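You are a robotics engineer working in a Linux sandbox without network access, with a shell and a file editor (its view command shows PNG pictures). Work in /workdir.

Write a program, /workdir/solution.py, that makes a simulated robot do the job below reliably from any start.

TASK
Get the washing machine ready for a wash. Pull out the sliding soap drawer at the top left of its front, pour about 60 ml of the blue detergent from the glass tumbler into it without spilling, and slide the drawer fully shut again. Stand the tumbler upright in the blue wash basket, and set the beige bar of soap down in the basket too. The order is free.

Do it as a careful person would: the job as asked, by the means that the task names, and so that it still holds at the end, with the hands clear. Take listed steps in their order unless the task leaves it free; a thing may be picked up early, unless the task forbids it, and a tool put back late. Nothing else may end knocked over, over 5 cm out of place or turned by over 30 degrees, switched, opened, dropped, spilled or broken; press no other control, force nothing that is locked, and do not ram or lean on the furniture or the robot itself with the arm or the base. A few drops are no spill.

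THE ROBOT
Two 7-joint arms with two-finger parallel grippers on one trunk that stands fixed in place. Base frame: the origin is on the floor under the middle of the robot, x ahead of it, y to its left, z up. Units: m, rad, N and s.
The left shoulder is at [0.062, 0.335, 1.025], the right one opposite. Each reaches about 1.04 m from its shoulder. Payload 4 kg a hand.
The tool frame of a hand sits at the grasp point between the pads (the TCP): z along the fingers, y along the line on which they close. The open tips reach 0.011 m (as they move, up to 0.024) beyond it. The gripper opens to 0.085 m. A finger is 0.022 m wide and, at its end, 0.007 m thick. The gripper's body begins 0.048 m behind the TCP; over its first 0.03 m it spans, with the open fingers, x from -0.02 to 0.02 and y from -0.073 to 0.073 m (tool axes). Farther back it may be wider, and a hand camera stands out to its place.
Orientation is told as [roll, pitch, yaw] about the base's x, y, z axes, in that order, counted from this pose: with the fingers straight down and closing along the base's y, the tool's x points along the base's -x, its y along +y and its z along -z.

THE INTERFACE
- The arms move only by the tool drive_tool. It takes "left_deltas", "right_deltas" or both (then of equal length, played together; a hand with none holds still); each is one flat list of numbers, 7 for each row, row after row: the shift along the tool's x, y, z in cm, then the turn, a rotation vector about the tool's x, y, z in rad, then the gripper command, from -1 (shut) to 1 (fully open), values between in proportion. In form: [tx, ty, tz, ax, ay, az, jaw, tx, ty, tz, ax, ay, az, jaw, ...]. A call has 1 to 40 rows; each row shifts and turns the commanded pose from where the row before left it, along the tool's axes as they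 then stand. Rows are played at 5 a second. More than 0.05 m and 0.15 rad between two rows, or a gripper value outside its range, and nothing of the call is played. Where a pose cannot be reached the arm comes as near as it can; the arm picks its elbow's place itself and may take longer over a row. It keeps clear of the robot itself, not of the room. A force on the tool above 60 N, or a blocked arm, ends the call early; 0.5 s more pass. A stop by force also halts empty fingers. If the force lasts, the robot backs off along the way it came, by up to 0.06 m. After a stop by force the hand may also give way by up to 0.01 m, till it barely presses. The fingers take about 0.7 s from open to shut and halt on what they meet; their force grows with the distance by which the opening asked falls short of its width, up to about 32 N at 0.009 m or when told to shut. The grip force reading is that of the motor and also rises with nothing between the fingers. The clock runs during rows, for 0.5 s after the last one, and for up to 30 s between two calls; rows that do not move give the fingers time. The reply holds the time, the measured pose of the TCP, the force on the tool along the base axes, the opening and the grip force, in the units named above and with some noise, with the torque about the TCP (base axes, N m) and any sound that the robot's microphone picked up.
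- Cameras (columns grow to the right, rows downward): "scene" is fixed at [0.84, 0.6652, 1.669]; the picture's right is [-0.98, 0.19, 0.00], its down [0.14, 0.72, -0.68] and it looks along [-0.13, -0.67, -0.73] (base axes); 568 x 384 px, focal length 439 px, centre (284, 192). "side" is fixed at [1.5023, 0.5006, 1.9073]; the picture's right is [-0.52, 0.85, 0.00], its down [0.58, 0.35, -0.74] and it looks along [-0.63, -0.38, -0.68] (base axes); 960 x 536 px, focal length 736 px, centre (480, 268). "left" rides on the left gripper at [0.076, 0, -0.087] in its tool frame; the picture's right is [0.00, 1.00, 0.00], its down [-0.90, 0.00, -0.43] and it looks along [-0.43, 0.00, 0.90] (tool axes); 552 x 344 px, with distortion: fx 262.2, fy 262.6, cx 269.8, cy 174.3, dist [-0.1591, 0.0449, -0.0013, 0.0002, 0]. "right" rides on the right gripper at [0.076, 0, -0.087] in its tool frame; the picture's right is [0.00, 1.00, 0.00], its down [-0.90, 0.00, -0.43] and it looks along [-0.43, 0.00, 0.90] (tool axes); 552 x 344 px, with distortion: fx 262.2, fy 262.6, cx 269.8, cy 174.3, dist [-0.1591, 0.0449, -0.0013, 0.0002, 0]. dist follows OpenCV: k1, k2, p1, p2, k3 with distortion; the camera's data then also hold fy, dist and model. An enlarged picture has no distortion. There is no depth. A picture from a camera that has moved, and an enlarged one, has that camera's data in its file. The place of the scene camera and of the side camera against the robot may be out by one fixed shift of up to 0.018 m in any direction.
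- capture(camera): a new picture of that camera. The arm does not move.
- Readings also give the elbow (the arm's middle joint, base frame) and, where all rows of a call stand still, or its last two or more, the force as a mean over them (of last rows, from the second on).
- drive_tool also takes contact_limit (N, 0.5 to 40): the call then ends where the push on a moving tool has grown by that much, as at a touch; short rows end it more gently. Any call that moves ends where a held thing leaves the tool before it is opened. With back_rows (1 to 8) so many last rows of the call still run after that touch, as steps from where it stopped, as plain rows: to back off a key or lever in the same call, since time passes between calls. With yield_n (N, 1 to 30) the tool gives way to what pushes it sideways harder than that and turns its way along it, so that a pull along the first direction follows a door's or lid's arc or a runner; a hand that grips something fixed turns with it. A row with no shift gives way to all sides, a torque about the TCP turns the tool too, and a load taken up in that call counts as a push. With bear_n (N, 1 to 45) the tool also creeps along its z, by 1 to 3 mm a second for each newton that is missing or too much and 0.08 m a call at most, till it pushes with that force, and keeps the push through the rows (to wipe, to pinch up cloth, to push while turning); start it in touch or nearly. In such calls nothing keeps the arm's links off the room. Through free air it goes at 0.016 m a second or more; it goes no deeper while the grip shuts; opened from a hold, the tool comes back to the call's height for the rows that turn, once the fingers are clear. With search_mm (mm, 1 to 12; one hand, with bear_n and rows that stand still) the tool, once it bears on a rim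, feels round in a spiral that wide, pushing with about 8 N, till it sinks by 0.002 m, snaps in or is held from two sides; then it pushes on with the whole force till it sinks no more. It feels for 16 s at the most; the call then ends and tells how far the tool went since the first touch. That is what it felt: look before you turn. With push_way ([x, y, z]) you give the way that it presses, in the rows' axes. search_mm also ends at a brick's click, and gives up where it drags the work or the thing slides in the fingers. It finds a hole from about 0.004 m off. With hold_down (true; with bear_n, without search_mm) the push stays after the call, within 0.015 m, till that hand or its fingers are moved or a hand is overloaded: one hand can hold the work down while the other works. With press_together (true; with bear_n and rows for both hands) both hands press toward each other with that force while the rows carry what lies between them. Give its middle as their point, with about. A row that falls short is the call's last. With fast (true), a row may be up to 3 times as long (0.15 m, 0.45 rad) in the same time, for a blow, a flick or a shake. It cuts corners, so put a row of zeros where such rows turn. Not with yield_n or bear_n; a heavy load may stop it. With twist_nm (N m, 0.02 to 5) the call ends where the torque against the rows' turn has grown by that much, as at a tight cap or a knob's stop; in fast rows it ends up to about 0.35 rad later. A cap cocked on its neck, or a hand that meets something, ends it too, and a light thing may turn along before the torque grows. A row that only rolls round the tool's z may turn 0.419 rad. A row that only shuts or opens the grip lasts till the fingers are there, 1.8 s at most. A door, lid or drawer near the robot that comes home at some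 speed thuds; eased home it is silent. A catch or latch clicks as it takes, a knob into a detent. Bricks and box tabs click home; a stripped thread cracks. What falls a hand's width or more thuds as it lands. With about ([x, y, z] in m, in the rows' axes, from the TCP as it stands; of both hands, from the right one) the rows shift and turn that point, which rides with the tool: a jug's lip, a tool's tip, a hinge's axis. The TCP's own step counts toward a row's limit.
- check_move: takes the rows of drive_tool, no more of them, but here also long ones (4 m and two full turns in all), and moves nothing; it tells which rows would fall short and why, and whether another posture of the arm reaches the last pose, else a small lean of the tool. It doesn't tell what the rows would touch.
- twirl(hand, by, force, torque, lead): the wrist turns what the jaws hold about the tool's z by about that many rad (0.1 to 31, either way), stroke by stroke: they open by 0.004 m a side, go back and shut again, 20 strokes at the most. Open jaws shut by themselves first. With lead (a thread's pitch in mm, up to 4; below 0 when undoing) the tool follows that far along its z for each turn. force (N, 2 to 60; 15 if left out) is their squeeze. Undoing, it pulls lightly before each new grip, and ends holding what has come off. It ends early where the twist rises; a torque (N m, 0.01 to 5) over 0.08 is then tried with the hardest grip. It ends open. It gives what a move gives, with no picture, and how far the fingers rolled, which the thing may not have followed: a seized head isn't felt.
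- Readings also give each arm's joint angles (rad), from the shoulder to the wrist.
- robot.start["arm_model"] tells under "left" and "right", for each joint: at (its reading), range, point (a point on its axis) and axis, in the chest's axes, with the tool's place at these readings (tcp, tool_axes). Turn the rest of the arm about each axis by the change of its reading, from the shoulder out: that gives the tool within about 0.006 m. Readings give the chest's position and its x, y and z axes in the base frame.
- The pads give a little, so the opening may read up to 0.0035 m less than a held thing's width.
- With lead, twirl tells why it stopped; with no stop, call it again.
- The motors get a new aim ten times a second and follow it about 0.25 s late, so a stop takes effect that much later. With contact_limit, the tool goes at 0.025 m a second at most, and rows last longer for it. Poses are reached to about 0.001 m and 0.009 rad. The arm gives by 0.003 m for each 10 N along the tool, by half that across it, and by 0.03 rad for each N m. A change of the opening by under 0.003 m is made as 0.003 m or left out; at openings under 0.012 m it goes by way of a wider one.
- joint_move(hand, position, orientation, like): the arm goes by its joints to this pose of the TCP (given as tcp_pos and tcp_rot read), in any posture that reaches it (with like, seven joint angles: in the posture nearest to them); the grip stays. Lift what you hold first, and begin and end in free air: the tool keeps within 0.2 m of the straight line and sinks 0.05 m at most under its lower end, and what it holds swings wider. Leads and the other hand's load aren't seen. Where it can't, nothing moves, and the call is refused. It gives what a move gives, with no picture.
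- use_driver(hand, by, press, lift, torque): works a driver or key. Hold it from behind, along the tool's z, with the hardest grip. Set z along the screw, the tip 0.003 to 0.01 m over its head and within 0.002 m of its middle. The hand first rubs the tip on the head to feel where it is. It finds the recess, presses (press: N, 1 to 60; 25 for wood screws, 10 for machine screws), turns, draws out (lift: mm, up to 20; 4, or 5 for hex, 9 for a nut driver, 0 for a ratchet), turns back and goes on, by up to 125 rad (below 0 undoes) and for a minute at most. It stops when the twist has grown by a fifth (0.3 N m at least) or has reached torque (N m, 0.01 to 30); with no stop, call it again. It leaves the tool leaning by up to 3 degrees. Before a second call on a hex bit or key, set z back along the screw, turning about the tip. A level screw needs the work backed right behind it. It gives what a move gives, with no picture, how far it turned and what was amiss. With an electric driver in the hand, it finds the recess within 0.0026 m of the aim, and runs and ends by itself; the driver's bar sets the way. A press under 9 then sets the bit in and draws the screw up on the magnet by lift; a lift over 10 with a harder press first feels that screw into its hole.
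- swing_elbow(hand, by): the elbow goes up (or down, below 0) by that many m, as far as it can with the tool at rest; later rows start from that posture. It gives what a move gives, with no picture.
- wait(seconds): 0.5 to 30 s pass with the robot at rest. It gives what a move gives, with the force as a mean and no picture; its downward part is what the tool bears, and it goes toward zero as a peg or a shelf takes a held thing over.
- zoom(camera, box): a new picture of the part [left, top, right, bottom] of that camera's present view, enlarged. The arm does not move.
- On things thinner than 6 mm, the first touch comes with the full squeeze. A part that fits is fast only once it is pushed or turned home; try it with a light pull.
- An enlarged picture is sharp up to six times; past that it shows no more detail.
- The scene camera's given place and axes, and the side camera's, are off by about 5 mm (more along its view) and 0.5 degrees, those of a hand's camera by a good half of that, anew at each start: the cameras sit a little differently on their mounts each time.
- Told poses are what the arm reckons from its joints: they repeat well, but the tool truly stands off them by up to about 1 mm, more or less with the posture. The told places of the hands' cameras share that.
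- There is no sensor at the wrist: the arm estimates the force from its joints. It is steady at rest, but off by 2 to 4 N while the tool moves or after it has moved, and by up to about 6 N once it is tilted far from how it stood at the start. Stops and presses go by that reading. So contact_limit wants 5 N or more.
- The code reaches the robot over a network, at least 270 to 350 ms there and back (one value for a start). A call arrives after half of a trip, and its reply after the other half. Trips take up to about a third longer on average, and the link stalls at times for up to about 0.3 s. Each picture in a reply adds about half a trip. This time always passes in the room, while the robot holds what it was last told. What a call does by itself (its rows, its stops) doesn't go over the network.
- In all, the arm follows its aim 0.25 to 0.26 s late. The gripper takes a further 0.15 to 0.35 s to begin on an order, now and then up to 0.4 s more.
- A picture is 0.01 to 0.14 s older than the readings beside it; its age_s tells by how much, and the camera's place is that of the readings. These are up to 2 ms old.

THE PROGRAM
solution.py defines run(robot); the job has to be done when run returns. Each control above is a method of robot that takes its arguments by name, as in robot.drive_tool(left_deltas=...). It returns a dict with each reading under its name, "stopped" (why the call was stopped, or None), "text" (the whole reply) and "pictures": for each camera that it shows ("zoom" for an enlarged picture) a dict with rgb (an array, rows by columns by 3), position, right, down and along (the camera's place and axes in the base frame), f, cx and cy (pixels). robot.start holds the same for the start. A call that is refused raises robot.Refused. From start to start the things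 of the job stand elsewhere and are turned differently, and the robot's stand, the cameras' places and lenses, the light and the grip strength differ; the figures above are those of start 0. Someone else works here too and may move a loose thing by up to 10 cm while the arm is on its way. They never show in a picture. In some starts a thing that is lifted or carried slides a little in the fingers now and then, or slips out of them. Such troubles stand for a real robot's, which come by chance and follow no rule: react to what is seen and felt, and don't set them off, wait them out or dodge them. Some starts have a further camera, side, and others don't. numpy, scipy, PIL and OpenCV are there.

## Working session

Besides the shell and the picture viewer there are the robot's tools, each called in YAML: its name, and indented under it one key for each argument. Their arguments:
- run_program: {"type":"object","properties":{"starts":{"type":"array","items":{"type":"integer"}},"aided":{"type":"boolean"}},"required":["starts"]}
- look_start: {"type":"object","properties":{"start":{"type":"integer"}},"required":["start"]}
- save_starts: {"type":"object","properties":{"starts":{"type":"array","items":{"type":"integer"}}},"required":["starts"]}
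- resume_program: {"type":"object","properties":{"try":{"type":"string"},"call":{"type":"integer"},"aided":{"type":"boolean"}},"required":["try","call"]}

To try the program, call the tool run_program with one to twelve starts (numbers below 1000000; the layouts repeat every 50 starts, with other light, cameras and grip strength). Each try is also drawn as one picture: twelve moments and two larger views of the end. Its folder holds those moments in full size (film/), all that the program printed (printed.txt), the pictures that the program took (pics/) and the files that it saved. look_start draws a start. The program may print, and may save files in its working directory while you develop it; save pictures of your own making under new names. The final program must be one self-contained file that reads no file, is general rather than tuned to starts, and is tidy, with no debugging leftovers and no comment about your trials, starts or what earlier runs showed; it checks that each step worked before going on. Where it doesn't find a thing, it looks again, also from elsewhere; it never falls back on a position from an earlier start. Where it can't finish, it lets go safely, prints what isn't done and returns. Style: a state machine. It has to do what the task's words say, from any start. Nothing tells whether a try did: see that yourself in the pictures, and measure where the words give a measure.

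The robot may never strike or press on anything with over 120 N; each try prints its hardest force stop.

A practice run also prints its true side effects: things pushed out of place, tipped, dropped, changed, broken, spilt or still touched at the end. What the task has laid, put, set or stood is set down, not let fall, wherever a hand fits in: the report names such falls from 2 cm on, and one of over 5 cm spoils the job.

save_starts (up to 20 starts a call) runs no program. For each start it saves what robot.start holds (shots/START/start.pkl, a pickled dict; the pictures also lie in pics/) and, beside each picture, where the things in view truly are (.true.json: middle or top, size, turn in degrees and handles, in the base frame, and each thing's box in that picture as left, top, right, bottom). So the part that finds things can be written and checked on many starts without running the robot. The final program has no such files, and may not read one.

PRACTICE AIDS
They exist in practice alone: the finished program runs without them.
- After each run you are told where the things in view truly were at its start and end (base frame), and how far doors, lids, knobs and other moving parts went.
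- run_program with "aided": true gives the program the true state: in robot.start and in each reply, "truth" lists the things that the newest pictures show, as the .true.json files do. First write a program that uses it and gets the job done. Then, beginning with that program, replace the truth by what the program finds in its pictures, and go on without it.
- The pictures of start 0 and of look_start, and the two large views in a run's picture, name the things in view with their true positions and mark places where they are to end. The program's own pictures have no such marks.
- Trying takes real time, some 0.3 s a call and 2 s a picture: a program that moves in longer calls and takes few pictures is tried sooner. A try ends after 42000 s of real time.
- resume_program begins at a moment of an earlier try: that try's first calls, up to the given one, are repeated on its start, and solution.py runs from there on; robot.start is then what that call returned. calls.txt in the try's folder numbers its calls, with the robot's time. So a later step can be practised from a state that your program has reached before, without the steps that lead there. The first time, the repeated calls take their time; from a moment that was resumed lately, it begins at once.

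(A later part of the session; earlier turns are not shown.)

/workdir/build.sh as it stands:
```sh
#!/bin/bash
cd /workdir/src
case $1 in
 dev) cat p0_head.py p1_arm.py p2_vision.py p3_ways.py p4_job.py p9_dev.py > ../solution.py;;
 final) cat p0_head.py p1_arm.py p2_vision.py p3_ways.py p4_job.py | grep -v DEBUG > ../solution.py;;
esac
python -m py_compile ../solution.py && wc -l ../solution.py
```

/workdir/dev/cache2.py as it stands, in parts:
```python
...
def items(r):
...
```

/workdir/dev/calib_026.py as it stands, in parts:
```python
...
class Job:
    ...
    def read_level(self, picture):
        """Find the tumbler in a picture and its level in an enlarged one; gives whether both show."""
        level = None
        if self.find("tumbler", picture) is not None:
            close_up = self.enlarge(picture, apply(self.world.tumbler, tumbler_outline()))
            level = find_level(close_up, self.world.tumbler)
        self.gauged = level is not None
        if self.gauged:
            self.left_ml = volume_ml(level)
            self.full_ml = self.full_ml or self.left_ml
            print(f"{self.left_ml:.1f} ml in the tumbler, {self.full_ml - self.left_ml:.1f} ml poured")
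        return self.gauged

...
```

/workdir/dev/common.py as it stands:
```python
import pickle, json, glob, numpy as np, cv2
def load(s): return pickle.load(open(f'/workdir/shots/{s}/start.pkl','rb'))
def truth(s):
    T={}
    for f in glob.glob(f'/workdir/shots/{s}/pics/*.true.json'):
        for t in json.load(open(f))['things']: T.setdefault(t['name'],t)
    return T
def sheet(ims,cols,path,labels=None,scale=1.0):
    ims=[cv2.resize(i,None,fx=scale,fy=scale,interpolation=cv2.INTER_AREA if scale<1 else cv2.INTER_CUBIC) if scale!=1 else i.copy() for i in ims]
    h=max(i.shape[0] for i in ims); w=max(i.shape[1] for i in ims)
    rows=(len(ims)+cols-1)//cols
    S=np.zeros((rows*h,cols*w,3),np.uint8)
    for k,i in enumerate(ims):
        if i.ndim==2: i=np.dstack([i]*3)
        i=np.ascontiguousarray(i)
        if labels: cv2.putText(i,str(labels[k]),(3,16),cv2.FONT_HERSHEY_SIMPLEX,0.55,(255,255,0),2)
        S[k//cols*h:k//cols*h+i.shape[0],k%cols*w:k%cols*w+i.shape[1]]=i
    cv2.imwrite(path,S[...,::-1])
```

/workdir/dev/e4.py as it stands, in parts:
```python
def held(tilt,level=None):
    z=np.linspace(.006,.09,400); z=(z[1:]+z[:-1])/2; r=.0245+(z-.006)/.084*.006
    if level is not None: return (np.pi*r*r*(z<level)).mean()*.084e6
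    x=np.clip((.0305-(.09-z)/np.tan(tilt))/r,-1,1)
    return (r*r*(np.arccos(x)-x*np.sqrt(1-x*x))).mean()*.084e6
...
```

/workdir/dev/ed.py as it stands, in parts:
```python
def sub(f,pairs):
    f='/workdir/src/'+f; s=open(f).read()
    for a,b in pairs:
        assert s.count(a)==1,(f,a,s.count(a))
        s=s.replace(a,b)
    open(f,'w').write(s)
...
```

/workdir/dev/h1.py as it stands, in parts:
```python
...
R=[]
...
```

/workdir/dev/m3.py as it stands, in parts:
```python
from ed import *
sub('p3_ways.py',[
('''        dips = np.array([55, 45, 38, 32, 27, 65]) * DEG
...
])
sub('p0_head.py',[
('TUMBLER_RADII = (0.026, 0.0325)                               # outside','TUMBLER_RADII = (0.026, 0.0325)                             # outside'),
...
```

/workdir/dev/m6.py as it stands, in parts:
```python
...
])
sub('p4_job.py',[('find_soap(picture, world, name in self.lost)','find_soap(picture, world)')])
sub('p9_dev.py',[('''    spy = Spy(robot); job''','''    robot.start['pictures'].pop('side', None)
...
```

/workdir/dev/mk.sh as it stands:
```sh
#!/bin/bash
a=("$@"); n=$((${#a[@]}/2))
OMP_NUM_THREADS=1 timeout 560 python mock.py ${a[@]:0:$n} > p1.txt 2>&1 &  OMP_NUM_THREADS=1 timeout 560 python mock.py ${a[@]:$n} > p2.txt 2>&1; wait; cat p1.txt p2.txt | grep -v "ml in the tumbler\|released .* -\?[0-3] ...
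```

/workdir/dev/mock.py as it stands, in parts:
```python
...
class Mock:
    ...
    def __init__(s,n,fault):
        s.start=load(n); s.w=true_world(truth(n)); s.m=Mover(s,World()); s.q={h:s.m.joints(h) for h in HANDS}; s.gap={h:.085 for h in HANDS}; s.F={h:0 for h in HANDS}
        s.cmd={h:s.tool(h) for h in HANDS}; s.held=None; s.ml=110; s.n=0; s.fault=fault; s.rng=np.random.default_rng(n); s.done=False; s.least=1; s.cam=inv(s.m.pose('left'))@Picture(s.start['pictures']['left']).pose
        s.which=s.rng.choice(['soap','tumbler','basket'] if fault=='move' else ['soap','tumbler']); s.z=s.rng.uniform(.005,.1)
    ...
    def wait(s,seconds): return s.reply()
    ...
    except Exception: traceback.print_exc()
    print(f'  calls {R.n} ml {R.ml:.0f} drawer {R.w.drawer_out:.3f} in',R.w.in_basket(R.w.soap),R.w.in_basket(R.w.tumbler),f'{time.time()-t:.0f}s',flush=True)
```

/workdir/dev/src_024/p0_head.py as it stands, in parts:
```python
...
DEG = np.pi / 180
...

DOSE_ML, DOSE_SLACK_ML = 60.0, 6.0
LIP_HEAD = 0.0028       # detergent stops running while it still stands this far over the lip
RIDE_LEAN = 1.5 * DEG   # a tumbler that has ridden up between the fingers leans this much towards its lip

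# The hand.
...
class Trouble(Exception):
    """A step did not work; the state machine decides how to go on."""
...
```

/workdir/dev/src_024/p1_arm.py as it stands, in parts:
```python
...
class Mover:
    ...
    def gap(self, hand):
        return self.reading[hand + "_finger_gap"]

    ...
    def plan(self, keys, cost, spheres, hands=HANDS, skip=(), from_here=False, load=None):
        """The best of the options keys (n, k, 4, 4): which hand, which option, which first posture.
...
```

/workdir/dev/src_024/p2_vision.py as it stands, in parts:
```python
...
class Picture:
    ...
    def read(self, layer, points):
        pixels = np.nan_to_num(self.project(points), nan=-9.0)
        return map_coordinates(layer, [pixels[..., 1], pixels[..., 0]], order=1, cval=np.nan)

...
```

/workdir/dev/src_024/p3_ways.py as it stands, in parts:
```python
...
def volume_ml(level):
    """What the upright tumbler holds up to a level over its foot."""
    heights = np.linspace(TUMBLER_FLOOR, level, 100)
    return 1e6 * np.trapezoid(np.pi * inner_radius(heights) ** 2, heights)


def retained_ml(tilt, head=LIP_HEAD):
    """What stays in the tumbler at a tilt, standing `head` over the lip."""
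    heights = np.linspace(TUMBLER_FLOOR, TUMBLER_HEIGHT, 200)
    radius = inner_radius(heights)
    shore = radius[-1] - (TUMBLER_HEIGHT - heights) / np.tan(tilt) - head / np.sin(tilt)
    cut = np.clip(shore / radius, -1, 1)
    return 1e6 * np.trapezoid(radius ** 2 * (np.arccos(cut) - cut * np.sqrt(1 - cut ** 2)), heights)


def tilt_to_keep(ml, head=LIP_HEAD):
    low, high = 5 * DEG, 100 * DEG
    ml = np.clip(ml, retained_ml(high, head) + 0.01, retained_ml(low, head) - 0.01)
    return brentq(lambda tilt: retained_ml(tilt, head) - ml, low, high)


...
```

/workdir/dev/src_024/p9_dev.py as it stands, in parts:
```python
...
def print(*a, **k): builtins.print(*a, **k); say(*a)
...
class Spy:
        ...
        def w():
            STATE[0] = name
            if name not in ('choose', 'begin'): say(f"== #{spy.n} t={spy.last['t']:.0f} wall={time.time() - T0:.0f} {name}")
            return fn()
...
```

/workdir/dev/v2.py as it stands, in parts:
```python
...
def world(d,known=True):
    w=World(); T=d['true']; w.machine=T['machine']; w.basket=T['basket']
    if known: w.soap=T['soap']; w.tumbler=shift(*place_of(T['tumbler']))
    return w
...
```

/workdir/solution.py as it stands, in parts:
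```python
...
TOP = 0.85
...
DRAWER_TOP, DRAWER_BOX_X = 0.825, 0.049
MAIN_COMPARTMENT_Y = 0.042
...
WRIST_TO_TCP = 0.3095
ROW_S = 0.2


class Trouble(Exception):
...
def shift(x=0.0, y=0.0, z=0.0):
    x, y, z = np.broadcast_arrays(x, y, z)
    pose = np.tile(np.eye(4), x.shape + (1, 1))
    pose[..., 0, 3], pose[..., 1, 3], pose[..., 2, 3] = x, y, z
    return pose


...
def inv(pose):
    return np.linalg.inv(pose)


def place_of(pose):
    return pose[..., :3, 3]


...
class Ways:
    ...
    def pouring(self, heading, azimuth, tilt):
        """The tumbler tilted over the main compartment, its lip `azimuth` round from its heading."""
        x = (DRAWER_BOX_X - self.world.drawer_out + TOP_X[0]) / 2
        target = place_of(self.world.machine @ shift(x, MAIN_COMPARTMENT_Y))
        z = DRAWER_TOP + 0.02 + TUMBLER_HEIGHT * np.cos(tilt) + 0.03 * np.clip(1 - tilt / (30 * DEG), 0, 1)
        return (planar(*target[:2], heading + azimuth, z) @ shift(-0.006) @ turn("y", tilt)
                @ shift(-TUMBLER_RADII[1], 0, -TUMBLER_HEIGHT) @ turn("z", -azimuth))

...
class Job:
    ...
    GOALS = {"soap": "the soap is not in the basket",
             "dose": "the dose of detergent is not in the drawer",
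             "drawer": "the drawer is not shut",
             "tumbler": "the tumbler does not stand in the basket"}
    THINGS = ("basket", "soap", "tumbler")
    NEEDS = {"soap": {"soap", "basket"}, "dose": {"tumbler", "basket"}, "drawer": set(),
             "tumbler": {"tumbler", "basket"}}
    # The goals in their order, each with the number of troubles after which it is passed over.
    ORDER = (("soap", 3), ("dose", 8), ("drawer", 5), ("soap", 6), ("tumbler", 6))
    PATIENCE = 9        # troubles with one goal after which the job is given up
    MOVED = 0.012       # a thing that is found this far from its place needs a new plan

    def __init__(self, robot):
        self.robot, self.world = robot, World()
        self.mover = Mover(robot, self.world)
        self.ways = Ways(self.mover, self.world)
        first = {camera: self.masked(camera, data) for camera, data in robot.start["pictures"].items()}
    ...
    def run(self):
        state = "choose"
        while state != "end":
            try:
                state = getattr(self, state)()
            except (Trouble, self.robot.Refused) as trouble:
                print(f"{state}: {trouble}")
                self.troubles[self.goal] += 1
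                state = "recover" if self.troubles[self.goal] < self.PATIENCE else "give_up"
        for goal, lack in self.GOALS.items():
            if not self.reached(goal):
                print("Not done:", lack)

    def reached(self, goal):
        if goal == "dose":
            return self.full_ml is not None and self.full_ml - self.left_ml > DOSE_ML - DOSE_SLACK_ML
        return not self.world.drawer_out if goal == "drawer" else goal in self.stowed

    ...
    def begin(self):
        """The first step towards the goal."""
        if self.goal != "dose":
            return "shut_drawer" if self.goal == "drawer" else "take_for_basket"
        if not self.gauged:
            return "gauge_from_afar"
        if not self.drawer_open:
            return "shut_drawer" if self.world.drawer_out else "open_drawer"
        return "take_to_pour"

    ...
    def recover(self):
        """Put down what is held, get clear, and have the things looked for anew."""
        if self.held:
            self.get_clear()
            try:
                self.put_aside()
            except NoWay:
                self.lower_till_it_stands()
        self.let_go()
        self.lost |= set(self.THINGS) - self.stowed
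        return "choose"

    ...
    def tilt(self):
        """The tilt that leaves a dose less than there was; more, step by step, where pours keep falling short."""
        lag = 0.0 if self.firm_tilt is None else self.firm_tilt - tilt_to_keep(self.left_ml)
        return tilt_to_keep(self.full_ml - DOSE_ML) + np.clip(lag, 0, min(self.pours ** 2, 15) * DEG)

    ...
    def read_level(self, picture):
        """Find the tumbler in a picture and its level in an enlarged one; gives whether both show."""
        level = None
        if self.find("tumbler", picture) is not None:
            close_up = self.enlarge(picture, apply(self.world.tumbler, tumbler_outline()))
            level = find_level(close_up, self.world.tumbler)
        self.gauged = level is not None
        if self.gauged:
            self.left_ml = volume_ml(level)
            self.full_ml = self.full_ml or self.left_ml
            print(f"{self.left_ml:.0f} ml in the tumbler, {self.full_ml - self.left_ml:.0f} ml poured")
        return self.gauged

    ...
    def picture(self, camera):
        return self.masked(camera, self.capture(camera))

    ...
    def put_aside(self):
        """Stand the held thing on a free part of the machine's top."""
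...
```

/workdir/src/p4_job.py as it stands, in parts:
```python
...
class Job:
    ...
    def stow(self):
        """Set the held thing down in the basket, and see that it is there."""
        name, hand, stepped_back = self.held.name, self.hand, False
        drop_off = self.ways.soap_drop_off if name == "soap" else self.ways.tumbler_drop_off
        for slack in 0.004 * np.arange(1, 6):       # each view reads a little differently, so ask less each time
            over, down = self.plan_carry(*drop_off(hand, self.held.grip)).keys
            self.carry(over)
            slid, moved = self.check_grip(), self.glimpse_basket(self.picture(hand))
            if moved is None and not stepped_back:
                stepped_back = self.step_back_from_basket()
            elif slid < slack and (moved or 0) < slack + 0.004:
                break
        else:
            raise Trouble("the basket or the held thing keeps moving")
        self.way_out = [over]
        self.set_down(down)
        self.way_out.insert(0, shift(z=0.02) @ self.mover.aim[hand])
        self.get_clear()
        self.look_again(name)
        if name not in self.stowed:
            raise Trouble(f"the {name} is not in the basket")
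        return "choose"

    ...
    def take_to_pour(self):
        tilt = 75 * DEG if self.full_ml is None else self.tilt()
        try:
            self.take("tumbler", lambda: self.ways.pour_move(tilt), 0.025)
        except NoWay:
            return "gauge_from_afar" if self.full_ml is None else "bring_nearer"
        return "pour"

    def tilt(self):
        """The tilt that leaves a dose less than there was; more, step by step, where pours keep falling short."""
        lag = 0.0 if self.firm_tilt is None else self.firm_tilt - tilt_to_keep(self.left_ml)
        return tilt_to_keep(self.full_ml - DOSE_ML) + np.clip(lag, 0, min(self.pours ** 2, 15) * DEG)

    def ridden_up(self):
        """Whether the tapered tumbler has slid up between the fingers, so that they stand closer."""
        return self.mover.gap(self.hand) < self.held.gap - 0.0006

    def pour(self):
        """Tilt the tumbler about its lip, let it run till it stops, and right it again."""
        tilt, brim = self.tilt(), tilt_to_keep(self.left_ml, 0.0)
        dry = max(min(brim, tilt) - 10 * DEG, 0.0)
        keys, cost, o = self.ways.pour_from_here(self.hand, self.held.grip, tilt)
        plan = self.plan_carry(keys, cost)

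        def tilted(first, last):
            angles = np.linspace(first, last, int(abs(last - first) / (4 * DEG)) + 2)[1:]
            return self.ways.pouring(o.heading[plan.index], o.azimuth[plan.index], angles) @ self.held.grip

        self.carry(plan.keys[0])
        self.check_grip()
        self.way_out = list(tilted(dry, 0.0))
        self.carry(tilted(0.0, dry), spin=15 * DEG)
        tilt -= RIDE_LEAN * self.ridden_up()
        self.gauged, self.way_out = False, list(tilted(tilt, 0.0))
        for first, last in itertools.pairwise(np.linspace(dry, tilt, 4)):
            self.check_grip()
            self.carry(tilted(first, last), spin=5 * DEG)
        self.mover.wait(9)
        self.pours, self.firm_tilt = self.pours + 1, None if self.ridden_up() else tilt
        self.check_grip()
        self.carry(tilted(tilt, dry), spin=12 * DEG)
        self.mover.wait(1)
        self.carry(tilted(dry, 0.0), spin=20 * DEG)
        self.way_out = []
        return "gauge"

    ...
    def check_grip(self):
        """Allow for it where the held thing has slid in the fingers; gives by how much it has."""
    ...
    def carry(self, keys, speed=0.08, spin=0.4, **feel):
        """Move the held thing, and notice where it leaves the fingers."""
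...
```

```bash
cd /workdir/dev; python - <<'E'
from ed import *
sub('p0_head.py',[
('''DOSE_ML, DOSE_SLACK_ML = 60.0, 6.0
''','''DOSE_ML, DOSE_SLACK_ML = 60.0, 5.0
ML_PER_M3 = 0.835e6     # the tumbler holds less than the space that the detergent seems to fill
'''),
('''RIDE_LEAN = 1.5 * DEG   # a tumbler that has ridden up between the fingers leans this much towards its lip
''','''SLID_LEAN = 3 * DEG     # a tumbler that has slid a little between the fingers leans this much towards its lip
''')])
sub('p3_ways.py',[('return 1e6 * np.trapezoid(np.pi','return ML_PER_M3 * np.trapezoid(np.pi'),('return 1e6 * np.trapezoid(radius','return ML_PER_M3 * np.trapezoid(radius')])
sub('p4_job.py',[
('tilt = 75 * DEG if self.full_ml is None','tilt = 79 * DEG if self.full_ml is None'),
('''    def ridden_up(self):
        """Whether the tapered tumbler has slid up between the fingers, so that they stand closer."""
        return self.mover.gap(self.hand) < self.held.gap - 0.0006
''','''    def has_slid(self):
        """Whether the tumbler has been seen to slide, or its taper has changed the opening of the fingers."""
        return self.held.slid > 0 or abs(self.mover.gap(self.hand) - self.held.gap) > 0.001

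    def check_pouring_grip(self):
        """A tumbler that has slid far hangs too askew to measure a dose by its tilt."""
        self.check_grip()
        if self.held.slid > self.MOVED:
            raise Trouble("the tumbler has slid in the fingers")
'''),
('''        self.carry(plan.keys[0])
        self.check_grip()
        self.way_out = list(tilted(dry, 0.0))
        self.carry(tilted(0.0, dry), spin=15 * DEG)
        tilt -= RIDE_LEAN * self.ridden_up()
''','''        self.carry(plan.keys[0])
        self.check_pouring_grip()
        self.way_out = list(tilted(dry, 0.0))
        self.carry(tilted(0.0, dry), spin=15 * DEG)
        self.check_pouring_grip()
        tilt -= SLID_LEAN * self.has_slid()
'''),
('''            self.check_grip()
            self.carry(tilted(first, last), spin=5 * DEG)
        self.mover.wait(9)
        self.pours, self.firm_tilt = self.pours + 1, None if self.ridden_up() else tilt
        self.check_grip()
''','''            self.carry(tilted(first, last), spin=5 * DEG)
            self.check_grip()
        self.mover.wait(9)
        self.check_grip()
        self.pours, self.firm_tilt = self.pours + 1, None if self.has_slid() else tilt
''')])
s=open('mock.py').read(); s=s.replace('s.ml=110','s.ml=s.ml0=76'); s=s.replace("ml {R.ml:.0f}","ml {R.ml0-R.ml:.0f}"); open('mock.py','w').write(s)
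E
sed -n 1,110p mock.py | grep -n -E "fault|argv" | cut -c1-220 | head -20; python - <<'E'
import sys; sys.path.insert(0,'/workdir/dev')
from rl import *
for f in (76,90,104): print(f,tilt_to_keep(f-60)/DEG,tilt_to_keep(f,0)/DEG)
E
./mk.sh 0 1 2 3 4 5 6 7
```

```text
14:    def __init__(s,n,fault):
16:        s.cmd={h:s.tool(h) for h in HANDS}; s.held=None; s.ml=s.ml0=76; s.n=0; s.fault=fault; s.rng=np.random.default_rng(n); s.done=False; s.least=1; s.cam=inv(s.m.pose('left'))@Picture(s.start['pictures']['left']).p
17:        s.which=s.rng.choice(['soap','tumbler','basket'] if fault=='move' else ['soap','tumbler']); s.z=s.rng.uniform(.005,.1)
26:        if s.done or not s.fault: return
27:        if s.fault=='move' and not(s.held and s.held[0]==s.which) and norm(place_of(P)-place_of(t))<.2:
35:        if s.fault in('slip','slide') and s.held and s.held[0]==s.which and t[2,3]>TOP+min(s.z,.02 if s.which=='tumbler' else 1):
36:            s.done=True; print('  !',s.fault,s.which,round(t[2,3]-TOP,3))
37:            if s.fault=='slip': s.drop(h); s.gap[h]=s.asked; return 'the held thing left the tool'
84:for a in sys.argv[1:]:
85:    n,_,fault=a.partition(':'); R=Mock(int(n),fault); t=time.time(); print('==',a); job=Job(R)
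86:    if fault=='nearer':
95:    if fault=='giveup': job.plan_carry=lambda *a:(_ for _ in()).throw(Trouble('x'))
96:    if fault in('stow','stow2'):
99:                if not c and job.held.name==('soap' if fault=='stow' else 'tumbler'): c.append(1); raise Trouble('x')
76 78.66079835732133 54.72955369400485
90 72.96748822937862 49.409278923849826
104 68.0815026635445 42.99182040717586
== 0
  calls 95 ml 60 drawer 0.000 in True True 5s
== 1
  released soap 10 mm up
  calls 92 ml 60 drawer 0.000 in True True 7s
== 2
  calls 99 ml 60 drawer 0.000 in True True 9s
== 3
  calls 96 ml 60 drawer 0.000 in True True 6s
== 4
  calls 100 ml 60 drawer 0.000 in True True 7s
== 5
  calls 98 ml 60 drawer 0.000 in True True 6s
== 6
  calls 99 ml 60 drawer 0.000 in True True 8s
== 7
  calls 107 ml 60 drawer 0.000 in True True 11s
```

```bash
cd /workdir/dev; ./mk.sh $(seq 8 49) | tr '\n' ' ' | sed 's/== /\n/g' | grep -v -E "^[0-9]+ +calls (8|9|10)[0-9] ml 60 drawer 0.000 in True True [0-9]+s $"
```

```text
14   calls 79 ml 60 drawer 0.000 in True True 9s 
31   calls 79 ml 60 drawer 0.000 in True True 7s 
41   calls 77 ml 60 drawer 0.000 in True True 7s 
48   released soap 10 mm up   calls 99 ml 60 drawer 0.000 in True True 6s 
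```

```bash
cd /workdir/dev; sed -n 35,42p mock.py | cut -c1-250; ./mk.sh 2:move 3:slip 4:slide 6:nearer 8:giveup 44:stow 10:slide 11:slide 12:slide 13:slide 14:slip 15:slide | tr '\n' '|' | sed 's/== /\n/g'
```

```text
        if s.fault in('slip','slide') and s.held and s.held[0]==s.which and t[2,3]>TOP+min(s.z,.02 if s.which=='tumbler' else 1):
            s.done=True; print('  !',s.fault,s.which,round(t[2,3]-TOP,3))
            if s.fault=='slip': s.drop(h); s.gap[h]=s.asked; return 'the held thing left the tool'
            new=shift(z=-min(.015,t[2,3]-TOP))@t; setattr(s.w,s.which,new); s.held=(s.which,inv(P)@new)
    def drop(s,h):
        name=s.held[0]; s.held=None; s.F[h]=0
        if name!='drawer':
            t=getattr(s.w,name); g=s.w.ground(t); print(f'  released {name} {1000*(t[2,3]-g):.0f} mm up'); setattr(s.w,name,planar(*t[:2,3],yaw_of(t)*(name=='soap'),g))

2:move|  ! moved basket|  calls 101 ml 60 drawer 0.000 in True True 9s|
3:slip|  ! slip tumbler 0.023|  released tumbler 23 mm up|take_to_pour: the tumbler has slipped from the fingers|  calls 113 ml 60 drawer 0.000 in True True 7s|
4:slide|  ! slide tumbler 0.023|take_to_pour: the tumbler has slid in the fingers|  calls 113 ml 60 drawer 0.000 in True True 9s|
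6:nearer|  calls 125 ml 60 drawer 0.000 in True True 13s|
8:giveup|stow: x|recover: x|recover: x|recover: x|recover: x|recover: x|recover: x|recover: x|recover: x|Not done: the soap is not in the basket|Not done: the dose of detergent is not in the drawer|Not done: the tumbler does not stand in the basket|  calls 29 ml 0 drawer 0.000 in False False 3s|
44:stow|stow: x|  calls 109 ml 60 drawer 0.000 in True True 9s|
10:slide|  ! slide tumbler 0.023|take_to_pour: the tumbler has slid in the fingers|  calls 110 ml 60 drawer 0.000 in True True 9s|
11:slide|  ! slide soap 0.061|take_for_basket: the soap has slid in the fingers|  calls 125 ml 60 drawer 0.000 in True True 10s|
12:slide|  ! slide tumbler 0.023|take_to_pour: the tumbler has slid in the fingers|  calls 111 ml 60 drawer 0.000 in True True 10s|
13:slide|  ! slide tumbler 0.023|take_to_pour: the tumbler has slid in the fingers|  calls 116 ml 60 drawer 0.000 in True True 10s|
14:slip|  ! slip soap 0.046|  released soap 46 mm up|take_for_basket: the soap has slipped from the fingers|  calls 93 ml 60 drawer 0.000 in True True 12s|
15:slide|  ! slide tumbler 0.023|take_to_pour: the tumbler has slid in the fingers|  calls 110 ml 60 drawer 0.000 in True True 9s|
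```

```bash
cd /workdir/dev; python - <<'E'
s=open('mock.py').read()
s=s.replace("""        if s.fault in('slip','slide') and s.held""","""        if s.fault=='far' and s.held and s.held[0]=='tumbler' and s.w.tumbler[2,2]<.95:
            s.done=True; print('  ! far'); new=s.w.tumbler@shift(z=-.02); s.w.tumbler=new; s.held=('tumbler',inv(P)@new)
        if s.fault in('slip','slide') and s.held""")
open('mock.py','w').write(s)
E
./mk.sh 2:far 5:far 14:far 19:far | tr '\n' '|' | sed 's/== /\n/g'; cd ..; ./build.sh dev; cd dev; python - <<'E'
base=open('../solution.py').read()
def make(first):
    s=base
    def rep(a,b):
        nonlocal s
        assert s.count(a)==1,a
        s=s.replace(a,b)
    rep('''ORDER = (("soap", 3), ("dose", 8), ("drawer", 5), ("soap", 6), ("tumbler", 6))''','ORDER = (("dose", 8),)')
    rep('''        target = place_of(self.world.machine @ shift(x, MAIN_COMPARTMENT_Y))
        z = DRAWER_TOP + 0.02 +''','''        target = place_of(self.world.machine @ (shift(0.11, -0.14) if DUMP else shift(x, MAIN_COMPARTMENT_Y)))
        z = (TOP + 0.05 if DUMP else DRAWER_TOP + 0.02) +''')
    rep('''ROW_S = 0.2
''',f'''ROW_S = 0.2
DUMP = {[1] if first else []}
''')
    rep('''        if not self.drawer_open:
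''','''        if not self.drawer_open and not DUMP:
''')
    rep('''        lag = 0.0 if self.firm_tilt''','''        if DUMP: return 93 * DEG
        lag = 0.0 if self.firm_tilt''')
    rep('tilt = 79 * DEG if','tilt = (93 if DUMP else 79) * DEG if')
    rep('tilt -= SLID_LEAN * self.has_slid()','tilt -= SLID_LEAN * self.has_slid() * (not DUMP); print("slid", self.has_slid())')
    rep('''        self.put_aside()
        self.read_level(self.picture(self.hand))
''','''        self.put_aside()
        if DUMP:
            if '''+str(first)+''' and self.full_ml > 92:
                print("long wait"); [self.mover.wait(30) for _ in range(6)]
            return "end"
        self.read_level(self.picture(self.hand))
        if self.reached("dose"):
            DUMP.append(1); return "take_to_pour"
''')
    rep('''print(f"{self.left_ml:.0f} ml in the tumbler, {self.full_ml - self.left_ml:.0f} ml poured")''','''print(f"{self.left_ml:.1f} ml in the tumbler, {self.full_ml - self.left_ml:.1f} ml poured")''')
    rep('''        for goal, lack in self.GOALS.items():
            if not self.reached(goal):
                print("Not done:", lack)
''','')
    return s
open('calib_all.py','w').write(make(True)); open('calib_rest.py','w').write(make(False))
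E
cp calib_all.py ../solution.py; python -m py_compile ../solution.py calib_rest.py
```

```text
2:far|  ! far|pour: the tumbler has slid in the fingers|  calls 114 ml 60 drawer 0.000 in True True 11s|
5:far|  ! far|pour: the tumbler has slid in the fingers|  calls 113 ml 60 drawer 0.000 in True True 7s|
14:far|  ! far|pour: the tumbler has slid in the fingers|  calls 94 ml 60 drawer 0.000 in True True 10s|
19:far|  ! far|pour: the tumbler has slid in the fingers|  calls 119 ml 60 drawer 0.000 in True True 10s|2076 ../solution.py
```

run_program:
  starts: [122,125,124,111,127]
  aided: true

```text
start 122: the program ran to its end; ended at 144 s after 61 calls; force stops 0; side effects: spilled 78 ml or g; something was spilt; picture: runs/027_start122/film.png
truly, at the start (base frame, m): washing machine soap drawer middle [0.836, 0.133, 0.77], slid to 0.0 (shut 0.0, open 0.2); detergent tumbler middle [0.877, 0.113, 0.895], turned -135.0 degrees; wash basket middle [0.853, -0.272, 0.905], turned 75.0 degrees; laundry soap middle [0.566, -0.107, 0.87], turned 78.0 degrees; washing machine start button middle [0.466, -0.119, 0.76], slid to -0.0 (shut 0.0, open 0.002); washing machine program dial middle [0.644, 0.07, 0.776], turned to -0.0 degrees (shut 0.0, open 315.0); washing machine power button middle [0.54, -0.045, 0.76], slid to -0.0 (shut 0.0, open 0.002); red pepper middle [0.434, -0.366, 0.815], turned -135.0 degrees
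truly, at the end (base frame, m): washing machine soap drawer middle [0.836, 0.133, 0.77], slid to -0.0 (shut 0.0, open 0.2); detergent tumbler middle [0.72, -0.035, 0.895], turned -167.0 degrees; wash basket middle [0.853, -0.272, 0.905], turned 75.0 degrees; laundry soap middle [0.566, -0.107, 0.87], turned 78.0 degrees; washing machine program dial middle [0.644, 0.07, 0.776], turned to 0.0 degrees (shut 0.0, open 315.0); red pepper middle [0.434, -0.366, 0.815], turned -135.0 degrees
truly, parts that move: washing machine soap drawer slides from 0 (shut) to 200 (open) mm: 0 at the start, 0 to 0 on the way, -0 at the end; washing machine start button slides from 0 (shut) to 2 (open) mm: -0 at the start, -0 to -0 on the way, -0 at the end; washing machine program dial turns from 0 (shut) to 315 (open) degrees: -0 at the start, -0 to -0 on the way, 0 at the end; washing machine power button slides from 0 (shut) to 2 (open) mm: -0 at the start, -0 to -0 on the way, -0 at the end; pepper roaster lid turns from 0 (shut) to 100 (open) degrees: -0 at the start, -0 to -0 on the way, -0 at the end; pepper roaster dial turns from 0 (shut) to 180 (open) degrees: 0 at the start, 0 to 0 on the way, 0 at the end
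74.8 ml in the tumbler, 0.0 ml poured
slid False
== end #61 t=144 wall=1239

start 125: the program ran to its end; ended at 145 s after 61 calls; force stops 0; side effects: spilled 86 ml or g; something was spilt; picture: runs/027_start125/film.png
truly, at the start (base frame, m): washing machine soap drawer middle [0.872, 0.169, 0.77], slid to 0.0 (shut 0.0, open 0.2); detergent tumbler middle [0.884, 0.14, 0.895], turned 129.0 degrees; wash basket middle [0.922, -0.201, 0.905], turned 25.0 degrees; laundry soap middle [0.606, -0.058, 0.87], turned -45.0 degrees; red pepper middle [0.47, -0.331, 0.815], turned -135.0 degrees; washing machine start button middle [0.501, -0.084, 0.76], slid to -0.0 (shut 0.0, open 0.002); washing machine power button middle [0.575, -0.01, 0.76], slid to -0.0 (shut 0.0, open 0.002)
truly, at the end (base frame, m): washing machine soap drawer middle [0.872, 0.169, 0.77], slid to -0.0 (shut 0.0, open 0.2); detergent tumbler middle [0.738, -0.02, 0.895], turned 81.0 degrees; wash basket middle [0.922, -0.201, 0.905], turned 25.0 degrees; laundry soap middle [0.606, -0.058, 0.87], turned -45.0 degrees; washing machine program dial middle [0.679, 0.106, 0.776], turned to 0.0 degrees (shut 0.0, open 315.0); washing machine power button middle [0.575, -0.01, 0.76], slid to -0.0 (shut 0.0, open 0.002); red pepper middle [0.47, -0.331, 0.815], turned -135.0 degrees
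truly, parts that move: washing machine soap drawer slides from 0 (shut) to 200 (open) mm: 0 at the start, 0 to 0 on the way, -0 at the end; washing machine start button slides from 0 (shut) to 2 (open) mm: -0 at the start, -0 to -0 on the way, -0 at the end; washing machine power button slides from 0 (shut) to 2 (open) mm: -0 at the start, -0 to -0 on the way, -0 at the end; pepper roaster lid turns from 0 (shut) to 100 (open) degrees: -0 at the start, -0 to -0 on the way, -0 at the end; pepper roaster dial turns from 0 (shut) to 180 (open) degrees: 0 at the start, 0 to 0 on the way, 0 at the end; washing machine program dial turns from 0 (shut) to 315 (open) degrees: -0 at the start, -0 to -0 on the way, 0 at the end
86.1 ml in the tumbler, 0.0 ml poured
slid False
== end #61 t=145 wall=1430

start 124: the program ran to its end; ended at 335 s after 67 calls; force stops 0; side effects: spilled 92 ml or g; something was spilt; picture: runs/027_start124/film.png
truly, at the start (base frame, m): washing machine soap drawer middle [0.836, 0.134, 0.77], slid to 0.0 (shut 0.0, open 0.2); detergent tumbler middle [0.891, 0.072, 0.895], turned 149.0 degrees; wash basket middle [0.78, -0.278, 0.905], turned 63.0 degrees; laundry soap middle [0.595, -0.111, 0.87], turned 172.0 degrees; washing machine program dial middle [0.644, 0.071, 0.776], turned to -0.0 degrees (shut 0.0, open 315.0)
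truly, at the end (base frame, m): washing machine soap drawer middle [0.836, 0.134, 0.77], slid to -0.0 (shut 0.0, open 0.2); detergent tumbler middle [0.724, 0.007, 0.895], turned 135.0 degrees; wash basket middle [0.78, -0.278, 0.905], turned 63.0 degrees; laundry soap middle [0.595, -0.111, 0.87], turned 172.0 degrees; washing machine program dial middle [0.644, 0.071, 0.776], turned to 0.0 degrees (shut 0.0, open 315.0); pepper roaster lid middle [0.323, -0.662, 0.938], turned to -0.0 degrees (shut 0.0, open 100.0); pepper roaster dial middle [0.228, -0.567, 0.838], turned to 0.0 degrees (shut 0.0, open 180.0); pepper roaster middle [0.345, -0.684, 0.861], turned -135.0 degrees; red pepper middle [0.434, -0.366, 0.815], turned -135.0 degrees
truly, parts that move: washing machine soap drawer slides from 0 (shut) to 200 (open) mm: 0 at the start, 0 to 0 on the way, -0 at the end; washing machine program dial turns from 0 (shut) to 315 (open) degrees: -0 at the start, -0 to -0 on the way, 0 at the end; pepper roaster lid turns from 0 (shut) to 100 (open) degrees: -0 at the start, -0 to -0 on the way, -0 at the end; pepper roaster dial turns from 0 (shut) to 180 (open) degrees: 0 at the start, 0 to 0 on the way, 0 at the end
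92.8 ml in the tumbler, 0.0 ml poured
slid False
long wait
== end #67 t=335 wall=1842

start 111: the program ran to its end; ended at 336 s after 69 calls; force stops 0; side effects: spilled 100 ml or g; something was spilt; picture: runs/027_start111/film.png
truly, at the start (base frame, m): washing machine soap drawer middle [0.836, 0.134, 0.77], slid to 0.0 (shut 0.0, open 0.2); detergent tumbler middle [0.864, 0.122, 0.895], turned -44.0 degrees; wash basket middle [0.955, -0.109, 0.905], turned 39.0 degrees; laundry soap middle [0.59, -0.131, 0.87], turned 103.0 degrees; red pepper middle [0.434, -0.366, 0.815], turned -135.0 degrees; washing machine start button middle [0.466, -0.119, 0.76], slid to -0.0 (shut 0.0, open 0.002); washing machine power button middle [0.54, -0.045, 0.76], slid to -0.0 (shut 0.0, open 0.002)
truly, at the end (base frame, m): washing machine soap drawer middle [0.836, 0.134, 0.77], slid to -0.0 (shut 0.0, open 0.2); detergent tumbler middle [0.725, 0.005, 0.895], turned -89.0 degrees; wash basket middle [0.955, -0.109, 0.905], turned 39.0 degrees; laundry soap middle [0.59, -0.131, 0.87], turned 103.0 degrees; washing machine program dial middle [0.644, 0.071, 0.776], turned to 0.0 degrees (shut 0.0, open 315.0)
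truly, parts that move: washing machine soap drawer slides from 0 (shut) to 200 (open) mm: 0 at the start, 0 to 0 on the way, -0 at the end; washing machine start button slides from 0 (shut) to 2 (open) mm: -0 at the start, -0 to -0 on the way, -0 at the end; washing machine power button slides from 0 (shut) to 2 (open) mm: -0 at the start, -0 to -0 on the way, -0 at the end; pepper roaster lid turns from 0 (shut) to 100 (open) degrees: -0 at the start, -0 to -0 on the way, -0 at the end; pepper roaster dial turns from 0 (shut) to 180 (open) degrees: 0 at the start, 0 to 0 on the way, 0 at the end; washing machine program dial turns from 0 (shut) to 315 (open) degrees: -0 at the start, -0 to -0 on the way, 0 at the end
100.4 ml in the tumbler, 0.0 ml poured
slid False
long wait
== end #69 t=336 wall=1944

start 127: the program ran to its end; ended at 145 s after 58 calls; force stops 0; side effects: spilled 87 ml or g; something was spilt; picture: runs/027_start127/film.png
truly, at the start (base frame, m): washing machine soap drawer middle [0.836, 0.133, 0.77], slid to 0.0 (shut 0.0, open 0.2); detergent tumbler middle [0.891, 0.099, 0.895], turned 169.0 degrees; wash basket middle [0.853, -0.245, 0.905], turned 93.0 degrees; laundry soap middle [0.584, -0.088, 0.87], turned -36.0 degrees; red pepper middle [0.434, -0.366, 0.815], turned -135.0 degrees; washing machine start button middle [0.466, -0.119, 0.76], slid to -0.0 (shut 0.0, open 0.002); washing machine power button middle [0.54, -0.045, 0.76], slid to -0.0 (shut 0.0, open 0.002)
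truly, at the end (base frame, m): washing machine soap drawer middle [0.836, 0.133, 0.77], slid to -0.0 (shut 0.0, open 0.2); detergent tumbler middle [0.706, -0.012, 0.895], turned 156.0 degrees; wash basket middle [0.853, -0.245, 0.905], turned 93.0 degrees; laundry soap middle [0.584, -0.088, 0.87], turned -36.0 degrees; washing machine program dial middle [0.644, 0.07, 0.776], turned to 0.0 degrees (shut 0.0, open 315.0); pepper roaster lid middle [0.323, -0.662, 0.938], turned to -0.0 degrees (shut 0.0, open 100.0); pepper roaster dial middle [0.228, -0.567, 0.838], turned to 0.0 degrees (shut 0.0, open 180.0); pepper roaster middle [0.345, -0.684, 0.861], turned -135.0 degrees; red pepper middle [0.434, -0.366, 0.815], turned -135.0 degrees
truly, parts that move: washing machine soap drawer slides from 0 (shut) to 200 (open) mm: 0 at the start, 0 to 0 on the way, -0 at the end; washing machine start button slides from 0 (shut) to 2 (open) mm: -0 at the start, -0 to -0 on the way, -0 at the end; washing machine power button slides from 0 (shut) to 2 (open) mm: -0 at the start, -0 to -0 on the way, -0 at the end; pepper roaster lid turns from 0 (shut) to 100 (open) degrees: -0 at the start, -0 to -0 on the way, -0 at the end; pepper roaster dial turns from 0 (shut) to 180 (open) degrees: 0 at the start, 0 to 0 on the way, 0 at the end; washing machine program dial turns from 0 (shut) to 315 (open) degrees: -0 at the start, -0 to -0 on the way, 0 at the end
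86.8 ml in the tumbler, 0.0 ml poured
slid True
== end #58 t=145 wall=1461
```

```bash
cd /workdir; cp dev/calib_rest.py solution.py
```

```text
(no output)
```

run_program:
  starts: [122,125,124,111,127]
  aided: true

```text
start 122: the program ran to its end; ended at 277 s after 112 calls; force stops 0; side effects: spilled 15 ml or g; something was spilt; picture: runs/028_start122/film.png
truly, at the start (base frame, m): washing machine soap drawer middle [0.836, 0.133, 0.77], slid to 0.0 (shut 0.0, open 0.2); detergent tumbler middle [0.877, 0.113, 0.895], turned -135.0 degrees; wash basket middle [0.853, -0.272, 0.905], turned 75.0 degrees; laundry soap middle [0.566, -0.107, 0.87], turned 78.0 degrees; washing machine start button middle [0.466, -0.119, 0.76], slid to -0.0 (shut 0.0, open 0.002); washing machine program dial middle [0.644, 0.07, 0.776], turned to -0.0 degrees (shut 0.0, open 315.0); washing machine power button middle [0.54, -0.045, 0.76], slid to -0.0 (shut 0.0, open 0.002); red pepper middle [0.434, -0.366, 0.815], turned -135.0 degrees
truly, at the end (base frame, m): washing machine soap drawer middle [0.716, 0.253, 0.77], slid to 0.1695 (shut 0.0, open 0.2); detergent tumbler middle [0.72, -0.029, 0.895], turned -167.0 degrees; wash basket middle [0.853, -0.272, 0.905], turned 75.0 degrees; laundry soap middle [0.566, -0.107, 0.87], turned 78.0 degrees; washing machine program dial middle [0.644, 0.07, 0.776], turned to -0.0 degrees (shut 0.0, open 315.0); pepper roaster lid middle [0.323, -0.662, 0.938], turned to -0.0 degrees (shut 0.0, open 100.0); pepper roaster dial middle [0.228, -0.567, 0.838], turned to 0.0 degrees (shut 0.0, open 180.0); pepper roaster middle [0.345, -0.684, 0.861], turned -135.0 degrees; red pepper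 middle [0.434, -0.366, 0.815], turned -135.0 degrees
truly, parts that move: washing machine soap drawer slides from 0 (shut) to 200 (open) mm: 0 at the start, 0 to 169.5 on the way, 169.5 at the end; washing machine start button slides from 0 (shut) to 2 (open) mm: -0 at the start, -0 to -0 on the way, -0 at the end; washing machine program dial turns from 0 (shut) to 315 (open) degrees: -0 at the start, -0 to -0 on the way, -0 at the end; washing machine power button slides from 0 (shut) to 2 (open) mm: -0 at the start, -0 to -0 on the way, -0 at the end; pepper roaster lid turns from 0 (shut) to 100 (open) degrees: -0 at the start, -0 to -0 on the way, -0 at the end; pepper roaster dial turns from 0 (shut) to 180 (open) degrees: 0 at the start, 0 to 0 on the way, 0 at the end; washing machine door turns from 0 (shut) to 130 (open) degrees: 0 at the start, 0 to 0 on the way, 0 at the end
77.8 ml in the tumbler, 0.0 ml poured
slid False
17.6 ml in the tumbler, 60.1 ml poured
slid False
== end #112 t=277 wall=839

start 125: the program ran to its end; ended at 261 s after 109 calls; force stops 0; side effects: spilled 23 ml or g; something was spilt; picture: runs/028_start125/film.png
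truly, at the start (base frame, m): washing machine soap drawer middle [0.872, 0.169, 0.77], slid to 0.0 (shut 0.0, open 0.2); detergent tumbler middle [0.884, 0.14, 0.895], turned 129.0 degrees; wash basket middle [0.922, -0.201, 0.905], turned 25.0 degrees; laundry soap middle [0.606, -0.058, 0.87], turned -45.0 degrees; red pepper middle [0.47, -0.331, 0.815], turned -135.0 degrees; washing machine start button middle [0.501, -0.084, 0.76], slid to -0.0 (shut 0.0, open 0.002); washing machine power button middle [0.575, -0.01, 0.76], slid to -0.0 (shut 0.0, open 0.002)
truly, at the end (base frame, m): washing machine soap drawer middle [0.751, 0.289, 0.77], slid to 0.1703 (shut 0.0, open 0.2); detergent tumbler middle [0.733, -0.014, 0.895], turned 136.0 degrees; wash basket middle [0.922, -0.201, 0.905], turned 25.0 degrees; laundry soap middle [0.606, -0.058, 0.87], turned -45.0 degrees; washing machine program dial middle [0.679, 0.106, 0.776], turned to -0.0 degrees (shut 0.0, open 315.0); washing machine power button middle [0.575, -0.01, 0.76], slid to -0.0 (shut 0.0, open 0.002); pepper roaster lid middle [0.358, -0.627, 0.938], turned to -0.0 degrees (shut 0.0, open 100.0); pepper roaster dial middle [0.263, -0.532, 0.838], turned to 0.0 degrees (shut 0.0, open 180.0); pepper roaster middle [0.38, -0.649, 0.861], turned -135.0 degrees; red pepper middle [0.47, -0.331, 0.815], turned -135.0 degrees
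truly, parts that move: washing machine soap drawer slides from 0 (shut) to 200 (open) mm: 0 at the start, 0 to 170.3 on the way, 170.3 at the end; washing machine start button slides from 0 (shut) to 2 (open) mm: -0 at the start, -0 to -0 on the way, -0 at the end; washing machine power button slides from 0 (shut) to 2 (open) mm: -0 at the start, -0 to -0 on the way, -0 at the end; pepper roaster lid turns from 0 (shut) to 100 (open) degrees: -0 at the start, -0 to -0 on the way, -0 at the end; pepper roaster dial turns from 0 (shut) to 180 (open) degrees: 0 at the start, 0 to 0 on the way, 0 at the end; washing machine program dial turns from 0 (shut) to 315 (open) degrees: -0 at the start, -0 to -0 on the way, -0 at the end; washing machine door turns from 0 (shut) to 130 (open) degrees: 0 at the start, 0 to 0 on the way, 0 at the end
85.9 ml in the tumbler, 0.0 ml poured
slid False
24.0 ml in the tumbler, 61.9 ml poured
slid False
== end #109 t=260 wall=838

start 124: the program ran to its end; ended at 274 s after 113 calls; force stops 0; side effects: spilled 30 ml or g; something was spilt; picture: runs/028_start124/film.png
truly, at the start (base frame, m): washing machine soap drawer middle [0.836, 0.134, 0.77], slid to 0.0 (shut 0.0, open 0.2); detergent tumbler middle [0.891, 0.072, 0.895], turned 149.0 degrees; wash basket middle [0.78, -0.278, 0.905], turned 63.0 degrees; laundry soap middle [0.595, -0.111, 0.87], turned 172.0 degrees; washing machine program dial middle [0.644, 0.071, 0.776], turned to -0.0 degrees (shut 0.0, open 315.0)
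truly, at the end (base frame, m): washing machine soap drawer middle [0.717, 0.253, 0.77], slid to 0.1685 (shut 0.0, open 0.2); detergent tumbler middle [0.721, 0.012, 0.895], turned 120.0 degrees; wash basket middle [0.78, -0.278, 0.905], turned 63.0 degrees; laundry soap middle [0.595, -0.111, 0.87], turned 172.0 degrees; washing machine program dial middle [0.644, 0.071, 0.776], turned to -0.0 degrees (shut 0.0, open 315.0); pepper roaster lid middle [0.323, -0.662, 0.938], turned to -0.0 degrees (shut 0.0, open 100.0); pepper roaster dial middle [0.228, -0.567, 0.838], turned to 0.0 degrees (shut 0.0, open 180.0); pepper roaster middle [0.345, -0.684, 0.861], turned -135.0 degrees; red pepper middle [0.434, -0.366, 0.815], turned -135.0 degrees
truly, parts that move: washing machine soap drawer slides from 0 (shut) to 200 (open) mm: 0 at the start, 0 to 168.5 on the way, 168.5 at the end; washing machine program dial turns from 0 (shut) to 315 (open) degrees: -0 at the start, -0 to -0 on the way, -0 at the end; pepper roaster lid turns from 0 (shut) to 100 (open) degrees: -0 at the start, -0 to -0 on the way, -0 at the end; pepper roaster dial turns from 0 (shut) to 180 (open) degrees: 0 at the start, 0 to 0 on the way, 0 at the end; washing machine door turns from 0 (shut) to 130 (open) degrees: 0 at the start, 0 to 0 on the way, 0 at the end; washing machine start button slides from 0 (shut) to 2 (open) mm: -0 at the start, -0 to -0 on the way, -0 at the end
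93.0 ml in the tumbler, 0.0 ml poured
slid False
29.4 ml in the tumbler, 63.6 ml poured
slid False
== end #113 t=274 wall=924

start 111: the program ran to its end; ended at 283 s after 119 calls; force stops 0; side effects: spilled 38 ml or g; something was spilt; picture: runs/028_start111/film.png
truly, at the start (base frame, m): washing machine soap drawer middle [0.836, 0.134, 0.77], slid to 0.0 (shut 0.0, open 0.2); detergent tumbler middle [0.864, 0.122, 0.895], turned -44.0 degrees; wash basket middle [0.955, -0.109, 0.905], turned 39.0 degrees; laundry soap middle [0.59, -0.131, 0.87], turned 103.0 degrees; red pepper middle [0.434, -0.366, 0.815], turned -135.0 degrees; washing machine start button middle [0.466, -0.119, 0.76], slid to -0.0 (shut 0.0, open 0.002); washing machine power button middle [0.54, -0.045, 0.76], slid to -0.0 (shut 0.0, open 0.002)
truly, at the end (base frame, m): washing machine soap drawer middle [0.717, 0.253, 0.77], slid to 0.1688 (shut 0.0, open 0.2); detergent tumbler middle [0.723, -0.036, 0.895], turned -75.0 degrees; wash basket middle [0.955, -0.109, 0.905], turned 39.0 degrees; laundry soap middle [0.59, -0.131, 0.87], turned 103.0 degrees; washing machine program dial middle [0.644, 0.071, 0.776], turned to -0.0 degrees (shut 0.0, open 315.0); pepper roaster lid middle [0.323, -0.662, 0.938], turned to -0.0 degrees (shut 0.0, open 100.0); pepper roaster dial middle [0.228, -0.567, 0.838], turned to 0.0 degrees (shut 0.0, open 180.0); pepper roaster middle [0.345, -0.684, 0.861], turned -135.0 degrees; red pepper middle [0.434, -0.366, 0.815], turned -135.0 degrees
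truly, parts that move: washing machine soap drawer slides from 0 (shut) to 200 (open) mm: 0 at the start, 0 to 168.8 on the way, 168.8 at the end; washing machine start button slides from 0 (shut) to 2 (open) mm: -0 at the start, -0 to -0 on the way, -0 at the end; washing machine power button slides from 0 (shut) to 2 (open) mm: -0 at the start, -0 to -0 on the way, -0 at the end; pepper roaster lid turns from 0 (shut) to 100 (open) degrees: -0 at the start, -0 to -0 on the way, -0 at the end; pepper roaster dial turns from 0 (shut) to 180 (open) degrees: 0 at the start, 0 to 0 on the way, 0 at the end; washing machine program dial turns from 0 (shut) to 315 (open) degrees: -0 at the start, -0 to -0 on the way, -0 at the end; washing machine door turns from 0 (shut) to 130 (open) degrees: 0 at the start, 0 to 0 on the way, 0 at the end
99.1 ml in the tumbler, 0.0 ml poured
slid False
36.9 ml in the tumbler, 62.2 ml poured
slid False
== end #119 t=283 wall=938

start 127: the program ran to its end; ended at 218 s after 93 calls; force stops 0; side effects: none; picture: runs/028_start127/film.png
truly, at the start (base frame, m): washing machine soap drawer middle [0.836, 0.133, 0.77], slid to 0.0 (shut 0.0, open 0.2); detergent tumbler middle [0.891, 0.099, 0.895], turned 169.0 degrees; wash basket middle [0.853, -0.245, 0.905], turned 93.0 degrees; laundry soap middle [0.584, -0.088, 0.87], turned -36.0 degrees; red pepper middle [0.434, -0.366, 0.815], turned -135.0 degrees; washing machine start button middle [0.466, -0.119, 0.76], slid to -0.0 (shut 0.0, open 0.002); washing machine power button middle [0.54, -0.045, 0.76], slid to -0.0 (shut 0.0, open 0.002)
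truly, at the end (base frame, m): washing machine soap drawer middle [0.717, 0.253, 0.77], slid to 0.1692 (shut 0.0, open 0.2); detergent tumbler middle [0.742, -0.006, 0.895], turned 171.0 degrees; wash basket middle [0.853, -0.245, 0.905], turned 93.0 degrees; laundry soap middle [0.584, -0.088, 0.87], turned -36.0 degrees; pepper roaster lid middle [0.323, -0.662, 0.938], turned to -0.0 degrees (shut 0.0, open 100.0); pepper roaster dial middle [0.228, -0.567, 0.838], turned to 0.0 degrees (shut 0.0, open 180.0); pepper roaster middle [0.345, -0.684, 0.861], turned -135.0 degrees; red pepper middle [0.434, -0.366, 0.815], turned -135.0 degrees
truly, parts that move: washing machine soap drawer slides from 0 (shut) to 200 (open) mm: 0 at the start, 0 to 169.2 on the way, 169.2 at the end; washing machine start button slides from 0 (shut) to 2 (open) mm: -0 at the start, -0 to -0 on the way, -0 at the end; washing machine power button slides from 0 (shut) to 2 (open) mm: -0 at the start, -0 to -0 on the way, -0 at the end; pepper roaster lid turns from 0 (shut) to 100 (open) degrees: -0 at the start, -0 to -0 on the way, -0 at the end; pepper roaster dial turns from 0 (shut) to 180 (open) degrees: 0 at the start, 0 to 0 on the way, 0 at the end; washing machine program dial turns from 0 (shut) to 315 (open) degrees: -0 at the start, -0 to -0 on the way, -0 at the end; washing machine door turns from 0 (shut) to 130 (open) degrees: 0 at the start, 0 to 0 on the way, 0 at the end
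86.6 ml in the tumbler, 0.0 ml poured
slid False
30.9 ml in the tumbler, 55.7 ml poured
take_to_pour: the tumbler has slid in the fingers
== end #93 t=218 wall=564
```

```bash
cd /workdir; ./build.sh final
```

```text
1995 ../solution.py
```

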